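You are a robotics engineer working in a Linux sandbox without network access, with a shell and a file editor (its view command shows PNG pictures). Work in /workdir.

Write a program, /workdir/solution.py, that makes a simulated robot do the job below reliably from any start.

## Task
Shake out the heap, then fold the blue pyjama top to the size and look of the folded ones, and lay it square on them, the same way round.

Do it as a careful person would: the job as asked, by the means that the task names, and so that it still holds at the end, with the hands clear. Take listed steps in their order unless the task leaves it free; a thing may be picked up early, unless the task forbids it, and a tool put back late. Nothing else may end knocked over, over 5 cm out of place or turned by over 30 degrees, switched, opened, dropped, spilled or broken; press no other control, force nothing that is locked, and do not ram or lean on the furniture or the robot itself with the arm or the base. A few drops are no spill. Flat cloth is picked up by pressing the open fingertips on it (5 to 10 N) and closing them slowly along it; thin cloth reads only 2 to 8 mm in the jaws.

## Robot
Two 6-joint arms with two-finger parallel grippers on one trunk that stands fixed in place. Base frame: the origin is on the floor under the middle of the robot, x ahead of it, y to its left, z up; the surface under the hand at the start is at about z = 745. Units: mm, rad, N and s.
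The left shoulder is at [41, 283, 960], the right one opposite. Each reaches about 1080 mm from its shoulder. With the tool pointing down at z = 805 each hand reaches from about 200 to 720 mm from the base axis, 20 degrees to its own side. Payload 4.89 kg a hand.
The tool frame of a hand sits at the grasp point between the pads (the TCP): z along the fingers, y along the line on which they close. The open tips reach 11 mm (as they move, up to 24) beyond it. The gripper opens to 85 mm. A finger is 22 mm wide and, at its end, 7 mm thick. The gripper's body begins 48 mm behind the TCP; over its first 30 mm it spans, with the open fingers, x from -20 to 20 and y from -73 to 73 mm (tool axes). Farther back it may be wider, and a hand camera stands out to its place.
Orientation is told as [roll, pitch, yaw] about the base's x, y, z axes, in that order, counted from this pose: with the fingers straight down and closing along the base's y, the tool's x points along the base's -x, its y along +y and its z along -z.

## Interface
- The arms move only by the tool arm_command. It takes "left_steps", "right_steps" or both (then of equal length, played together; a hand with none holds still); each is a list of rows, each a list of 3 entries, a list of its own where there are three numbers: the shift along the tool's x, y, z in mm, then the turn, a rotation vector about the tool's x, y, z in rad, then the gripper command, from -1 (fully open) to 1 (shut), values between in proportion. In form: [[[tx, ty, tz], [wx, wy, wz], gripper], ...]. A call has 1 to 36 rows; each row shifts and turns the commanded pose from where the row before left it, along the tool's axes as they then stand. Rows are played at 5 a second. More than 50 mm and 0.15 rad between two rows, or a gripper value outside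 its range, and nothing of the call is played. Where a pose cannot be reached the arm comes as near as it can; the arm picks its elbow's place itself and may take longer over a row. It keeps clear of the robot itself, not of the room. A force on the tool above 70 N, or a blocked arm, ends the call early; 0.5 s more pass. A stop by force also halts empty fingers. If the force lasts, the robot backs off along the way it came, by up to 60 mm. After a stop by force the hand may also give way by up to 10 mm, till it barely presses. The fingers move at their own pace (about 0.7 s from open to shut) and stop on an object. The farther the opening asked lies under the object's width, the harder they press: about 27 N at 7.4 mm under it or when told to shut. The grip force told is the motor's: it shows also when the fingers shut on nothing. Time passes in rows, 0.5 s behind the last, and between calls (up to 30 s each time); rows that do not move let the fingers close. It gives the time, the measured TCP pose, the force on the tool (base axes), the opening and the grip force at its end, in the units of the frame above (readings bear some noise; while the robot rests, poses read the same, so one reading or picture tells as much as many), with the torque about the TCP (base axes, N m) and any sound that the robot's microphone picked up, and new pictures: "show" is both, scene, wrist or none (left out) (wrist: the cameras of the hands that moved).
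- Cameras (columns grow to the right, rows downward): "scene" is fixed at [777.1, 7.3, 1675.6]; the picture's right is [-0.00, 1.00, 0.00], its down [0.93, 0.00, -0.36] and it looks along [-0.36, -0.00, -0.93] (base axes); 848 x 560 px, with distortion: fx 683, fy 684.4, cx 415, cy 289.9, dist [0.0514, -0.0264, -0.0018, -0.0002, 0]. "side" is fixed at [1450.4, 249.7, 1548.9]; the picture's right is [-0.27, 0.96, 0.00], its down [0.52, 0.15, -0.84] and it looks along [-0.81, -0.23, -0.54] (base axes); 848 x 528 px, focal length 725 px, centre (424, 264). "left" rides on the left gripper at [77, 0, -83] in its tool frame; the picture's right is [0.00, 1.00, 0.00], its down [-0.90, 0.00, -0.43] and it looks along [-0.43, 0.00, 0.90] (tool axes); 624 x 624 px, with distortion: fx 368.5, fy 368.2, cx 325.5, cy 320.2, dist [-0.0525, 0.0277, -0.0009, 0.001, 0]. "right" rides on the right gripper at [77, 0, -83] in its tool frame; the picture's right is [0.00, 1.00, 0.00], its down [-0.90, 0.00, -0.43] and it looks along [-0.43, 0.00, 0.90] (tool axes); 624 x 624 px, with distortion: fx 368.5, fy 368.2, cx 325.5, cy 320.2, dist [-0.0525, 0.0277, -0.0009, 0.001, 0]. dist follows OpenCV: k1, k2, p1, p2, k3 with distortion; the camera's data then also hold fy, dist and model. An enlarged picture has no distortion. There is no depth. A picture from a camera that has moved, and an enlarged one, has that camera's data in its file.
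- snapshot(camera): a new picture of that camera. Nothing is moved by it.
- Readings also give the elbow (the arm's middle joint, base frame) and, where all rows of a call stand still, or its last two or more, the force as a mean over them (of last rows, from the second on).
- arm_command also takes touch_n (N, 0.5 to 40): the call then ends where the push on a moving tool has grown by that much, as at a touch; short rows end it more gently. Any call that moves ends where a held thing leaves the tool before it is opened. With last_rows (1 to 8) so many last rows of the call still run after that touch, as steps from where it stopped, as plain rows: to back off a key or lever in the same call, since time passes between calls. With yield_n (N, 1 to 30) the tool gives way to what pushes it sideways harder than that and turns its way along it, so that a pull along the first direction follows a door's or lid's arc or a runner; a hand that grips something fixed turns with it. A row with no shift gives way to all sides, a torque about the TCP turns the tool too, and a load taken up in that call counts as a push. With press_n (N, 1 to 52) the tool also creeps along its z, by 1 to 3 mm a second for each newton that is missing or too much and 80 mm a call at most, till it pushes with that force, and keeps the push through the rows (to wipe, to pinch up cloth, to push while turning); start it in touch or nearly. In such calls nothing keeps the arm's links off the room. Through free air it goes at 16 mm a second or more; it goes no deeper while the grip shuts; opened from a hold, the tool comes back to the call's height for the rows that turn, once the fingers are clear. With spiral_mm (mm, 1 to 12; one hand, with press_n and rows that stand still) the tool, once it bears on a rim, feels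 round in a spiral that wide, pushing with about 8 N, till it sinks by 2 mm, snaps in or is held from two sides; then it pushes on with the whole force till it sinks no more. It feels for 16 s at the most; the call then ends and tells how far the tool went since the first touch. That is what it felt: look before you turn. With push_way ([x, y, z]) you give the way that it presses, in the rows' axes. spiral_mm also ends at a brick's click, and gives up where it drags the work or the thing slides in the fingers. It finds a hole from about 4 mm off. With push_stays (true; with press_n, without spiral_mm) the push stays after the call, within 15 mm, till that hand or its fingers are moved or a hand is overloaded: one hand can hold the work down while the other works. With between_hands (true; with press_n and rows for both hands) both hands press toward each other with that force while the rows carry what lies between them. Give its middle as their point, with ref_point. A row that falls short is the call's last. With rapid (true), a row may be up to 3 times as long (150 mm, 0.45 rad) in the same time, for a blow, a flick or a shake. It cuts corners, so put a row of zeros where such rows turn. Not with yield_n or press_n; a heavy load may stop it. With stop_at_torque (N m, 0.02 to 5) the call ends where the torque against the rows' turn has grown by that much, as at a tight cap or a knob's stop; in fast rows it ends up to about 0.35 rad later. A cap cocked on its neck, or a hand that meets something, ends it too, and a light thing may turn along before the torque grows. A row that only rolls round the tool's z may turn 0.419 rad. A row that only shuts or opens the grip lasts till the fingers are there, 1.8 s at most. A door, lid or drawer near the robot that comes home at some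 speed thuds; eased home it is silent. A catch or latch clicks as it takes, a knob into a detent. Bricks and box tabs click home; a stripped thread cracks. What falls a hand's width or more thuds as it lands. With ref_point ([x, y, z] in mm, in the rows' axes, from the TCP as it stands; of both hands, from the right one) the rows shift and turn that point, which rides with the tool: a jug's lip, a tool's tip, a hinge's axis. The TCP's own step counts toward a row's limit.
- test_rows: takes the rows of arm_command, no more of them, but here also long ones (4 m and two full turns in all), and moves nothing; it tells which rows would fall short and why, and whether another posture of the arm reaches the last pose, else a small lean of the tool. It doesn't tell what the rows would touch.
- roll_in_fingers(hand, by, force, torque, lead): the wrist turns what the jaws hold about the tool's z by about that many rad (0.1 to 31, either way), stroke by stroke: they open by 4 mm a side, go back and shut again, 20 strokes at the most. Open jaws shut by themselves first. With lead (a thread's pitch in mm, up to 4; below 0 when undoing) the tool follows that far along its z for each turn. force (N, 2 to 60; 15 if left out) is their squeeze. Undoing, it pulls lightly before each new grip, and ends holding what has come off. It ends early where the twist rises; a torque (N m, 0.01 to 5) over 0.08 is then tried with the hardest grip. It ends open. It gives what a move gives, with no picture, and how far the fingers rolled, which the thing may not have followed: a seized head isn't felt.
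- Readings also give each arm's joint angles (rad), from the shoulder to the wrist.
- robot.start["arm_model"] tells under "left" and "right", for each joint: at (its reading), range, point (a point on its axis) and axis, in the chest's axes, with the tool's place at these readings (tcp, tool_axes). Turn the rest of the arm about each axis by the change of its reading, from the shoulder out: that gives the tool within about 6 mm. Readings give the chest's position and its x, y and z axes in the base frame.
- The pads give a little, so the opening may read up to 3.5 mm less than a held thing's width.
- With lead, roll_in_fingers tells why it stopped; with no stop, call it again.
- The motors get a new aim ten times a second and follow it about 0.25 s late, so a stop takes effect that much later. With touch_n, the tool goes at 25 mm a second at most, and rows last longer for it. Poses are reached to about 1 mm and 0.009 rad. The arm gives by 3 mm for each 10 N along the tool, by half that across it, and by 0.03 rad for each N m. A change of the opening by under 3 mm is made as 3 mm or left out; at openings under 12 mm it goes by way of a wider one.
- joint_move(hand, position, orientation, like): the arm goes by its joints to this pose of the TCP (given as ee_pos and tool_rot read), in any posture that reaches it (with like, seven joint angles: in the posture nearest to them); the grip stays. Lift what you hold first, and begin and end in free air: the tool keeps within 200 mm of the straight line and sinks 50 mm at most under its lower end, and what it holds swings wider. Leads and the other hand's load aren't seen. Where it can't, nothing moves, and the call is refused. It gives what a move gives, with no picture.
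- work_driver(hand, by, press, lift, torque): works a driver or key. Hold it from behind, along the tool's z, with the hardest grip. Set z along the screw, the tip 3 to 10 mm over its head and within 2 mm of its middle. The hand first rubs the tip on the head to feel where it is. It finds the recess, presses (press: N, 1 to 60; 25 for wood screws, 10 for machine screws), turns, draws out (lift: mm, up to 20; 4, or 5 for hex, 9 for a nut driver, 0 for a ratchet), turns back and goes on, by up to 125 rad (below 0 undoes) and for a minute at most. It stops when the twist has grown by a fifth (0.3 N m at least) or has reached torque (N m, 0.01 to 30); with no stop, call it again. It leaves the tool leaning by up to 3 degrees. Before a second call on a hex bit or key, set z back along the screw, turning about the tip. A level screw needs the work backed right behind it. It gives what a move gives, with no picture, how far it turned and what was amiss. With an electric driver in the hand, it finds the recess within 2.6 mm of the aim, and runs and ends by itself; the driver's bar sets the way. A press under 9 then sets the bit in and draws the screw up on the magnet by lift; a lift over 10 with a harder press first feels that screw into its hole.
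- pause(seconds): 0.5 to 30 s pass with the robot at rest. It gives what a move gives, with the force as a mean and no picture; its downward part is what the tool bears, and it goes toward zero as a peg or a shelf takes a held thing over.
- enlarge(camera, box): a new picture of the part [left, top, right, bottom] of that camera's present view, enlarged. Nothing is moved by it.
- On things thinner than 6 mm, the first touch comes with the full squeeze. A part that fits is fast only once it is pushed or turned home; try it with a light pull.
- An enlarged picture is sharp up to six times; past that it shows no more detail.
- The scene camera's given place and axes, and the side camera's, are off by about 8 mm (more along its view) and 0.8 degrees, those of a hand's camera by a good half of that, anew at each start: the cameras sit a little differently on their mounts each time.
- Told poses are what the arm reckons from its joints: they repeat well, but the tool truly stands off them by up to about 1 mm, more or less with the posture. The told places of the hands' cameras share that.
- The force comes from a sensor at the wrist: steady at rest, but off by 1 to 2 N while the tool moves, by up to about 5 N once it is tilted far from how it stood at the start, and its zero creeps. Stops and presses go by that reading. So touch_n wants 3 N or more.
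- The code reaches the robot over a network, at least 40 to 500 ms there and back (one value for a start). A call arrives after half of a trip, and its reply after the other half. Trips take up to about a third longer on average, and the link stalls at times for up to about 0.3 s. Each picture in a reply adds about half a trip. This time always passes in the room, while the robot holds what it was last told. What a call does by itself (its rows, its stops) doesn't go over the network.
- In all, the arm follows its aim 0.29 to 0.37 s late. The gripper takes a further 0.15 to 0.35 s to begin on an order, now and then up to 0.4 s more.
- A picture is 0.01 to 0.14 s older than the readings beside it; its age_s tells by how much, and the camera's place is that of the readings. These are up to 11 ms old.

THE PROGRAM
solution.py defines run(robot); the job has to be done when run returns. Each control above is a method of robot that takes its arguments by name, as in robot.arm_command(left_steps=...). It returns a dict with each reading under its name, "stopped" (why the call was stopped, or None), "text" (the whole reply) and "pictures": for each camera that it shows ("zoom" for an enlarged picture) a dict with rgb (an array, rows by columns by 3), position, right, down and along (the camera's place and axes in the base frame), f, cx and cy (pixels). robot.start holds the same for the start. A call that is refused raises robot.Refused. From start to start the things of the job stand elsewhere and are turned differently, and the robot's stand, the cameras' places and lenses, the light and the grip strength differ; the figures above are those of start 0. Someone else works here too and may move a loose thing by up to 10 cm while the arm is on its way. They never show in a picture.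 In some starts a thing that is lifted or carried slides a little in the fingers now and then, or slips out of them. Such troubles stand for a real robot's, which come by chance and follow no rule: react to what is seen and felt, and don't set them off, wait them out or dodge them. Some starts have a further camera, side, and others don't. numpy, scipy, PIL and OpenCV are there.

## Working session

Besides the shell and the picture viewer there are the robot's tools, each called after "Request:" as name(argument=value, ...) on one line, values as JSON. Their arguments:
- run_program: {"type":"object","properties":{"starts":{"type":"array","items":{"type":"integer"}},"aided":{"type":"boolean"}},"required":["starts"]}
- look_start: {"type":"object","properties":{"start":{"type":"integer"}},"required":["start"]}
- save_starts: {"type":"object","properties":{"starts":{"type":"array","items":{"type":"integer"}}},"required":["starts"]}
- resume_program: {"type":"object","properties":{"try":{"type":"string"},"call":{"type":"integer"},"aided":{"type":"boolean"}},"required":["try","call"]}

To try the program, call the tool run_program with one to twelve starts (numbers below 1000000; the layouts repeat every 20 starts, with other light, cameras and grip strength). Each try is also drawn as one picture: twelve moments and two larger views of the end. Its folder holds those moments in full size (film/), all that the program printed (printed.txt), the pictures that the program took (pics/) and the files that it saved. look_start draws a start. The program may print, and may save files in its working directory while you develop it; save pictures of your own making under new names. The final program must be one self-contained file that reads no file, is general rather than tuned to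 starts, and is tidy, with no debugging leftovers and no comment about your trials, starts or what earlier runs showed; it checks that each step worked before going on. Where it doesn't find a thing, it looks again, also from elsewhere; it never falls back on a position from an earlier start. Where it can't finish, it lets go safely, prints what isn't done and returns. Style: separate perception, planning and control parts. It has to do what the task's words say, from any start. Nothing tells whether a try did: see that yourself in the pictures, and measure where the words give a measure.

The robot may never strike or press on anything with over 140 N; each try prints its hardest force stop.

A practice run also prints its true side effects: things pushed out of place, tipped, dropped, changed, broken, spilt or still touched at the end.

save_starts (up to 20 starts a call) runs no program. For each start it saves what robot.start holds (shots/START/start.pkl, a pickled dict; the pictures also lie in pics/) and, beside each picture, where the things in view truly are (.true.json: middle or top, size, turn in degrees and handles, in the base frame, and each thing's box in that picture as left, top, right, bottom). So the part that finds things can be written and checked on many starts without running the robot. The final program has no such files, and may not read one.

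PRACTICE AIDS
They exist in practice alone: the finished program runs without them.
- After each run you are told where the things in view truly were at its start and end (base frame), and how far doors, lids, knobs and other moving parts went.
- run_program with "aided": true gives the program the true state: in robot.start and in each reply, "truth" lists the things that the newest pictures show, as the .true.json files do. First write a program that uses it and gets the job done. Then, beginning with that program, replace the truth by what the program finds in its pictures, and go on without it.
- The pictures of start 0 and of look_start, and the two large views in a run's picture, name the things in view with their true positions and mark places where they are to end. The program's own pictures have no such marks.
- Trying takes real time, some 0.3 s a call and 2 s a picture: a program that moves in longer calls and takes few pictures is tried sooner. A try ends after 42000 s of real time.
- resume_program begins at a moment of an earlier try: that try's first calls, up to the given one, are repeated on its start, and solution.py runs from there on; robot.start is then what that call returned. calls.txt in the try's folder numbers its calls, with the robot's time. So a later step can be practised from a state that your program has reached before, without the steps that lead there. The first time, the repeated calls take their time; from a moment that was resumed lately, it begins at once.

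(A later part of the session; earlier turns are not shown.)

View /tmp/m.png

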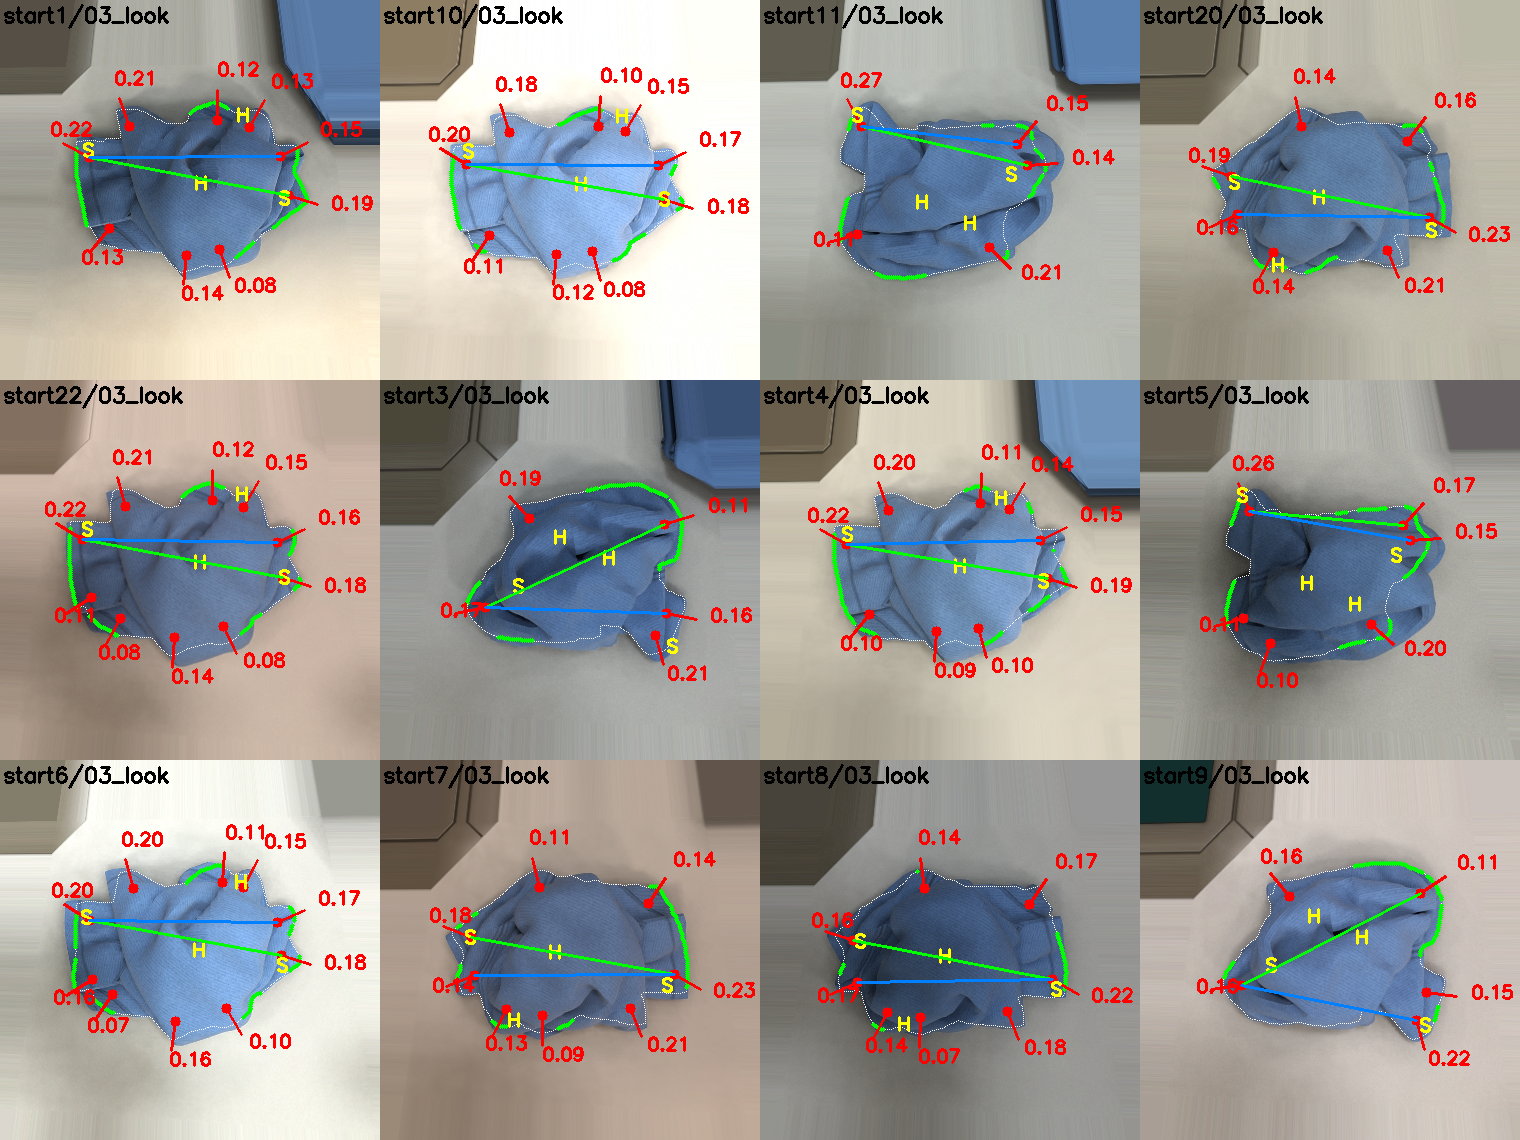

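```bash
cd /workdir; ls; ls src dev; wc -l src/*.py; cat dev/aid.py; cat dev/mk.sh; cat dev/none.py
```

```text
dev
old
pics
runs
shots
solution.py
src
start0
dev:
aid.py
cal.py
data.py
e1.py
e2.py
e3.py
e4.py
e5.py
e6.py
fake.py
geo.py
lib.py
mk.sh
mont.py
none.py
p1.py
s9.py
stereo.py
t1.py
t2.py
t3.py
t4.py
t5.py
t6.py
view.py

src:
10_base.py
20_see.py
22_find.py
24_garment.py
30_motion.py
40_plan.py
50_control.py
60_eyes.py
70_job.py
   78 src/10_base.py
  107 src/20_see.py
  158 src/22_find.py
  183 src/24_garment.py
  196 src/30_motion.py
  277 src/40_plan.py
  152 src/50_control.py
   89 src/60_eyes.py
  218 src/70_job.py
 1458 total


import os,pickle,time,json
T0=time.time(); LOG=open('log.txt','a'); STATE={'n':0,'truth':None}
def startno(): return int(os.getcwd().split('start')[-1].split('_')[0])
def log(*a): print(*a,file=LOG,flush=True)
def rnd(x): return np.round(x).astype(int).tolist()
def top(truth): return ([t for t in truth or [] if t['name'].startswith('blue')] or [None])[0]
def wrapm(cls,name,after=None,before=None):
    f=getattr(cls,name)
    def g(s,*a,**k):
        if before: before(s,*a,**k)
        r=f(s,*a,**k)
        if after: after(s,r,*a,**k)
        return r
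    setattr(cls,name,g)
_cmd=Hands.command
def _command(s,rows,**o):
    try: _cmd(s,rows,**o)
    finally:
        l=s.reading; log('   t',l['time_s'],round(time.time()-T0),len(next(iter(rows.values()))),*[k for k in o if k!='push_way'],*[f"{h[0]}:{rnd(l[h+'_ee_pos'])} F{l[h+'_ft_force']} w{l[h+'_grip_width']} f{l[h+'_finger_force']}" for h in rows],(l['stopped'] or '')[:90])
Hands.command=_command
def dump(name,**d):
    STATE['n']+=1; name='%02d_%s'%(STATE['n'],name); pickle.dump(dict(d,truth=STATE['truth']),open(name+'.pkl','wb')); return name
class Spy:
    def __init__(s,r): s.r=r; s.Refused=r.Refused; s.start=r.start
    def arm_command(s,**k): return s.r.arm_command(**k)
    def enlarge(s,**k): return s.r.enlarge(**k)
    def snapshot(s,**k):
        r=s.r.snapshot(**k)
        if r.get('truth'): STATE['truth']=list({t['name']+str(t.get('centre',[0,0,0])[2]>766 and 'yaw' in t):t for t in (STATE['truth'] or [])+r['truth']}.values())
        return r
def _view(s,r,target,radius): s.last=r; s.all=getattr(s,'all',[])+r
wrapm(Eyes,'view',_view)
def _zoom(s,r,*a): s.zoom=r
wrapm(Eyes,'close_ups',_zoom)
def box(b): return b and (rnd(b.origin),round(b.axis,1),round(b.length),round(b.width),round(b.top))
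wrapm(Eyes,'survey',lambda s,r:log(dump('survey',pictures=s.all),'table',box(s.table),'pile',box(s.pile),'heap',rnd(r)))
wrapm(Eyes,'check_pile',lambda s,r:log(dump('pile',zoom=s.zoom,pile=vars(s.pile)) if STATE['n']<2 else 'pile',box(s.pile)))
def _garment(s,g,place=None,radius=None,z=None):
    if g is None: return log('no garment')
    t=top(STATE['truth']); sh=g.shoulders(); f=g.front(); f=f and f[0]
    log(dump('look' if z is None and place is not None else 'half' if place is not None else 'stack',zoom=s.zoom,centre=g.views[0].corner+340,z=g.views[0].z,pile=vars(s.pile),table=vars(s.table)),'open %.2f'%g.openness,'shoulders',sh and (rnd(sh.frame.origin),round(sh.frame.axis),sh.face_up,round(sh.misfit,1)),'print',f and (rnd(f.origin),round(f.axis)))
    if t: log('   truth',json.dumps({k:v for k,v in t.items() if k not in('name','box')}))
wrapm(Eyes,'find_garment',_garment); wrapm(Eyes,'see_stack',_garment)
wrapm(Hands,'take',before=lambda s,g,r:log('TAKE',{h:(rnd(x.point),round(x.closing),round(r[1][-1][h].yaw),rnd(r[1][-1][h].lean)) for h,x in g.items()}))
def _follow(s,route,*a,**k):
    if s.holding(): log('   route',[{h[0]:(rnd(st[h].point),round(st[h].yaw),rnd(st[h].lean)) for h in s.holding()} for st in route[1:]])
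wrapm(Hands,'follow',before=_follow)
for n in ('spread','fold_bottom','stack','take_off_pile','set_down'): wrapm(Job,n,before=lambda s,*a,n=n:log('STEP',n,[x for x in a if not isinstance(x,Shoulders)]))
_print=print
def print(*a,**k):
    _print(*a,**k)
    if 'file' not in k: log('PRINT',*a)
_run=run
def run(robot):
    try: _run(Spy(robot))
    except StopIteration: log('stopped by plan')
#!/bin/bash
cd /workdir; cat src/*.py dev/aid.py "$1" > solution.py
```

```bash
cd /workdir; cat src/10_base.py src/20_see.py src/22_find.py
```

```text
"""Shake out a pyjama top, fold it and lay it on the pile of folded ones.

Lengths are in mm and angles in degrees, in the robot's base frame.
"""
from dataclasses import dataclass, field, replace
from functools import cached_property
from itertools import permutations, product

import cv2
import numpy as np
from scipy import ndimage
from scipy.spatial.transform import Rotation

HANDS = ("left", "right")
SIDE = {"left": 1, "right": -1}
OTHER = {"left": "right", "right": "left"}
UP = np.array([0.0, 0.0, 1.0])
TABLE_Z = 745.0


class Setback(Exception):
    """A step did not work out; the garment has to be looked at anew."""


def heading(angle):
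    """The level unit vector (x, y) at an azimuth."""
    angle = np.radians(angle)
    return np.stack([np.cos(angle), np.sin(angle)], -1)


def azimuth(vector):
    vector = np.asarray(vector)
    return np.degrees(np.arctan2(vector[..., 1], vector[..., 0]))


def wrap(angle, period=360.0):
    return (angle + period / 2) % period - period / 2


def length(vector):
    return np.linalg.norm(vector, axis=-1)


def at_height(xy, z):
    xy = np.asarray(xy, float)[..., :2]
    return np.concatenate([xy, np.broadcast_to(z, xy.shape[:-1])[..., None]], -1)


@dataclass
class Frame:
    """A point on the table and an azimuth; on a garment that runs from the collar downward."""
    origin: np.ndarray
    axis: float

    def local(self, xy):
        offset = np.asarray(xy)[..., :2] - self.origin
        return np.stack([offset @ heading(self.axis), offset @ heading(self.axis + 90)], -1)

    def point(self, along, across):
        return (self.origin + np.multiply.outer(along, heading(self.axis))
                + np.multiply.outer(across, heading(self.axis + 90)))


@dataclass
class Box(Frame):
    """A rectangle round its origin."""
    length: float
    width: float
    top: float = TABLE_Z

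    def corners(self, margin=0.0):
        return np.array([self.point(a * (self.length / 2 + margin), b * (self.width / 2 + margin))
                         for a, b in ((-1, -1), (-1, 1), (1, 1), (1, -1))])

    def distance(self, xy):
        """Distance from the outline, below zero inside."""
        excess = np.abs(self.local(xy)) - [self.length / 2, self.width / 2]
        return length(np.maximum(excess, 0)) + np.minimum(excess.max(-1), 0)


# ---------------------------------------------------------------------------
# Perception: pictures redrawn as seen from above
# ---------------------------------------------------------------------------

CLOTH_Z = TABLE_Z + 6
FINGER_SLOPE = 0.08         # below this line of sight a hand camera may see its own fingers


def project(picture, points):
    """Columns and rows of points in a picture, and their slope below its axis."""
    offset = np.asarray(points, float) - picture["position"]
    depth = np.maximum(offset @ picture["along"], 1e-3)
    x, y = (np.clip(offset @ picture[axis] / depth, -1.5, 1.5) for axis in ("right", "down"))
    k1, k2, p1, p2, k3 = np.zeros(5) if picture.get("dist") is None else picture["dist"]
    r2 = x * x + y * y
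    gain = 1 + r2 * (k1 + r2 * (k2 + r2 * k3))
    return (picture["cx"] + picture["f"] * (x * gain + 2 * p1 * x * y + p2 * (r2 + 2 * x * x)),
            picture["cy"] + picture.get("fy", picture["f"]) * (y * gain + p1 * (r2 + 2 * y * y) + 2 * p2 * x * y), y)


def blur(layer, sigma):
    return cv2.GaussianBlur(layer.astype(np.float32), (0, 0), sigma)


def disc(radius):
    return cv2.getStructuringElement(cv2.MORPH_ELLIPSE, (2 * int(radius) + 1,) * 2)


def grown(mask, radius):
    return cv2.dilate(mask.astype(np.uint8), disc(radius)) > 0


def opened(mask, radius):
    return cv2.morphologyEx(mask.astype(np.uint8), cv2.MORPH_OPEN, disc(radius)) > 0


def pieces(mask, least):
    """The connected parts of a mask with at least so many cells, the largest first."""
    count, labels, stats, _ = cv2.connectedComponentsWithStats(mask.astype(np.uint8))
    areas = stats[:, cv2.CC_STAT_AREA]
    return [labels == i for i in sorted(range(1, count), key=lambda i: -areas[i]) if areas[i] >= least]


class TopView:
    """A hand camera's picture on a level square grid; rows run along x and columns along y."""

    def __init__(self, picture, centre, radius, z, step=1.0):
        self.picture, self.z, self.step = picture, z, step
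        self.corner = np.asarray(centre[:2], float) - radius
        self.grid = self.corner + step * np.indices((int(2 * radius / step),) * 2).transpose(1, 2, 0)
        rgb = np.asarray(picture["rgb"], np.float32)
        columns, rows, slope = project(picture, at_height(self.grid, z))
        self.pixels = columns.astype(np.float32), rows.astype(np.float32)
        self.seen = ((columns > 1) & (rows > 1) & (columns < rgb.shape[1] - 2) & (rows < rgb.shape[0] - 2)
                     & (slope < FINGER_SLOPE))
        self.shade = self.redraw(np.log(rgb.sum(-1) + 20))
        red, green, blue = self.redraw(blur(rgb, 0.8)).transpose(2, 0, 1)
        total = red + green + blue + 20
        self.tint = (blue - (red + green) / 2) / total
        pale = self.seen & (np.abs(self.tint) < 0.08)
        if pale.any():
            self.tint -= np.median(self.tint[pale & (total >= np.median(total[pale]))])
        self.blue = self.seen & (self.tint > 0.075) & (blue - green > 0.3 * (blue - red)) & (total > 70)
        self.yellow = self.seen & (self.tint < -0.075)
        self.light = self.seen & ~self.blue & (self.shade > np.median(self.shade[self.blue]) if self.blue.any() else False)

    def redraw(self, layer):
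        return cv2.remap(layer, *self.pixels, cv2.INTER_LINEAR, borderMode=cv2.BORDER_REPLICATE)

    @cached_property
    def curvature(self):
        smooth = blur(self.shade, 1.2)
        return [blur(cv2.Sobel(smooth, -1, *order) / 4, 1.0) for order in ((0, 2), (1, 1), (2, 0))]

    def line_strength(self, points, normals):
        """From 0 to 1: how plainly a thin dark line, square to the normals, runs through the points."""
        xx, xy, yy = (self.sample(layer, points) for layer in self.curvature)
        x, y = normals[..., 0], normals[..., 1]
        across = xx * x * x + 2 * xy * x * y + yy * y * y
        return np.clip((across - np.abs(xx + yy - across) - 0.002) / 0.012, 0, 1)

    def sample(self, layer, points):
        cells = (np.asarray(points)[..., :2] - self.corner) / self.step
        return ndimage.map_coordinates(np.asarray(layer, np.float32), np.moveaxis(cells, -1, 0), order=1)

    def middle(self, mask):
        return self.grid[mask].mean(0)

    def area(self, mask):
        return float(mask.sum()) * self.step ** 2

    def cloth(self):
        """Blue cloth together with the print on it."""
        blue = opened(self.blue, 2 / self.step)
        bays = cv2.morphologyEx(blue.astype(np.uint8), cv2.MORPH_CLOSE, disc(24 / self.step)) > 0
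        joined = cv2.morphologyEx((blue | (bays & self.yellow)).astype(np.uint8), cv2.MORPH_CLOSE, disc(2 / self.step))
        return ndimage.binary_fill_holes(joined)

    def hidden_by(self, box, margin):
        """The cells that a block standing on the table covers in this picture."""
        camera = self.picture["position"]
        corners = np.concatenate([at_height(box.corners(margin), z) for z in (TABLE_Z, box.top)])
        shadow = camera + (corners - camera) * ((camera[2] - self.z) / (camera[2] - corners[:, 2:]))
        cells = np.round((shadow[:, :2] - self.corner) / self.step).astype(np.int32)[:, ::-1]
        return cv2.fillConvexPoly(np.zeros(self.seen.shape, np.uint8), cv2.convexHull(cells.copy()), 1) > 0


# ---------------------------------------------------------------------------
# Perception: the table, the pile and what else lies there
# ---------------------------------------------------------------------------

ROOM_CENTRE, ROOM_RADIUS = np.array([720.0, 0.0]), 700.0
MOON_AREA = 1000.0          # the least that the printed moon covers


def room_view(picture, z):
    return TopView(picture, ROOM_CENTRE, ROOM_RADIUS, z, 2.5)


def best_run(values):
    """The slice with the greatest sum."""
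    sums = np.r_[0, np.cumsum(values)]
    stop = int(np.argmax(sums - np.minimum.accumulate(sums)))
    return slice(int(np.argmin(sums[:stop + 1])), stop)


def best_rectangle(view, votes, centre, axes, radius, step):
    """The rectangle near the centre that takes in the greatest sum of votes, or None."""
    offsets = np.arange(-radius, radius + 1, step)
    best = 0, None
    for axis in axes:
        grid = Frame(centre, axis).point(offsets[:, None], offsets)
        turned = view.sample(votes, grid)
        rows = columns = slice(int(0.4 * len(offsets)), int(0.6 * len(offsets)))
        for _ in range(3):
            rows = best_run(turned[:, columns].sum(1))
            columns = best_run(turned[rows].sum(0))
        if turned[rows, columns].sum() > best[0]:
            size = step * len(offsets[rows]), step * len(offsets[columns])
            best = turned[rows, columns].sum(), Box(grid[rows, columns].mean((0, 1)), axis, *size)
    return best[1]


def table_top(view):
    """The smooth, pale surface that the cloth lies on."""
    shade = np.log(np.asarray(view.picture["rgb"], np.float32) + 8)
    slope = view.redraw(np.maximum(np.hypot(*np.gradient(blur(shade, 1.2), axis=(0, 1))).max(-1),
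                                   3.5 * np.hypot(*np.gradient(blur(shade[..., 0] - shade[..., 2], 2.0)))))
    cloth = view.cloth()
    around = grown(cloth, 60 / view.step) & ~grown(cloth, 25 / view.step) & view.seen
    reference = around if around.any() else view.seen
    brightness = view.shade - np.median(view.shade[reference])
    plain = (slope < 0.028) & view.seen & ((np.abs(view.tint) < 0.035) & (brightness > -0.7) | (brightness > -0.1))
    parts = pieces(opened(plain, 8 / view.step), 4000 / view.step ** 2)
    top = grown(cloth, 15 / view.step)
    for part in [part for part in parts if (part & around).sum() > 0.12 * around.sum()] or parts[:1]:
        top |= grown(part, 5 / view.step)
    return top


def find_table(pictures):
    views = [room_view(picture, TABLE_Z) for picture in pictures]
    votes = sum(np.where(table_top(view), 1.0, -1.0) * view.seen for view in views)
    return best_rectangle(views[0], np.clip(votes, -1, 1) - 0.02, ROOM_CENTRE, np.arange(0, 90, 1.5), 800, 6.0)


def print_marks(view, mask):
    """The middles and areas of the marks printed on a piece of cloth, the largest first."""
    marks = pieces(opened(mask & view.light, 1 / view.step), 25 / view.step ** 2)
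    return [(view.middle(mark), view.area(mark)) for mark in marks]


def print_axis(marks):
    """From the collar downward, as the moon and its stars tell; None if they don't show."""
    if not marks or marks[0][1] < MOON_AREA:
        return None
    stars = [(point, area) for point, area in marks[1:] if length(point - marks[0][0]) < 110]
    if len(stars) < 2:
        return None
    points, areas = map(np.array, zip(*stars))
    return float(azimuth(np.average(points, 0, areas) - marks[0][0])) - 90


def sight_moons(pictures, z):
    """Where whole moons show on blue cloth, the largest first."""
    views = [room_view(picture, z) for picture in pictures]
    moons = []
    for point, area in sorted((mark for view in views for mark in print_marks(view, view.cloth())), key=lambda m: -m[1]):
        if area > MOON_AREA and all(length(point - moon) > 60 for moon in moons):
            moons.append(point)
    return moons


def moon_height(pictures, place, z):
    """How high the moon near a place lies, by pictures that one camera took from two sides; None if it doesn't show."""
    across, cameras = [], []
    for picture in pictures:
        view = TopView(picture, place, 150, z)
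        marks = print_marks(view, view.cloth())
        if not marks or marks[0][1] < MOON_AREA:
            return None
        ray = at_height(marks[0][0], z) - picture["position"]
        across.append(np.eye(3) - np.outer(ray, ray) / (ray @ ray))
        cameras.append(across[-1] @ picture["position"])
    return float(np.linalg.solve(sum(across), sum(cameras))[2])


def common_mask(views, masks, landmarks):
    """What all masks share once they are shifted so that they agree about a landmark."""
    return np.all([view.sample(mask, view.grid + landmark - np.mean(landmarks, axis=0)) > 0.5
                   for view, mask, landmark in zip(views, masks, landmarks)], axis=0)


def out_to_edges(box, view, mask):
    """The box, with each side moved out to where the mask reaches beyond it."""
    reaches = []
    for turn, depth, breadth in ((0, box.length, box.width), (90, box.width, box.length)) * 2:
        side = Frame(box.origin, box.axis + turn + 180 * (len(reaches) // 2))
        steps = depth / 2 + np.arange(-12.0, 30.0)
        inside = view.sample(mask, side.point(steps[:, None], np.linspace(-0.45, 0.45, 41) * breadth)) > 0.5
        ends = steps[inside.argmin(0)][~inside.all(0)]
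        reaches.append(np.percentile(ends, 90) if len(ends) else depth / 2)
    far, left, near, right = reaches
    return Box(box.point((far - near) / 2, (left - right) / 2), wrap(box.axis), far + near, left + right)


def measure_pile(pictures, centre, top):
    """The pile near the centre, and the share of its rim that is clear of other cloth; None if it doesn't show."""
    views = [TopView(picture, centre, 260, top) for picture in pictures]
    masks = [view.cloth() for view in views]
    marks = [print_marks(view, mask) for view, mask in zip(views, masks)]
    axes = [axis for axis in map(print_axis, marks) if axis is not None]
    moons = [one[0][0] for one in marks if one]
    if not axes or len(moons) < 2 or length(moons[0] - moons[1]) > 35:
        return None
    mask = common_mask(views, masks, moons)
    core = best_rectangle(views[0], np.where(mask, 1.0, -2.0), moons[0], axes[0] + np.arange(-14, 14.1, 0.5), 190, 1.5)
    if core is None or not 130 < core.width < core.length < 290:
        return None
    pile = replace(out_to_edges(core, views[0], mask), top=top)
    clear = ~mask & views[0].seen & views[1].seen
    return pile, float(clear[np.abs(pile.distance(views[0].grid) - 14) < 3].mean())


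def sight_garment(pictures, table, pile):
    """The points of the largest piece of loose cloth on the table, and whether all of it shows; or None."""
    views = [room_view(picture, CLOTH_Z + 10) for picture in pictures]
    loose = np.any([view.cloth() & ~view.hidden_by(pile, 12) for view in views], axis=0)
    parts = [part for part in pieces(opened(loose, 2), 600) if table.distance(views[0].middle(part)) < 60]
    if not parts:
        return None
    unseen = ~np.all([view.seen for view in views], axis=0)
    return views[0].grid[parts[0]], not (grown(parts[0], 2) & unseen).any()


def box_round(picture, points):
    """A square part of a picture that shows all of the points."""
    columns, rows, _ = project(picture, points)
    low, high = np.array([columns.min(), rows.min()]), np.array([columns.max(), rows.max()])
    size = np.array(picture["rgb"].shape[1::-1])
    half = int(min((high - low).max() / 2 + 16, size.min() / 2))
    middle = np.clip((low + high) / 2, half, size - half).astype(int)
    return np.r_[middle - half, middle + half].tolist()
```

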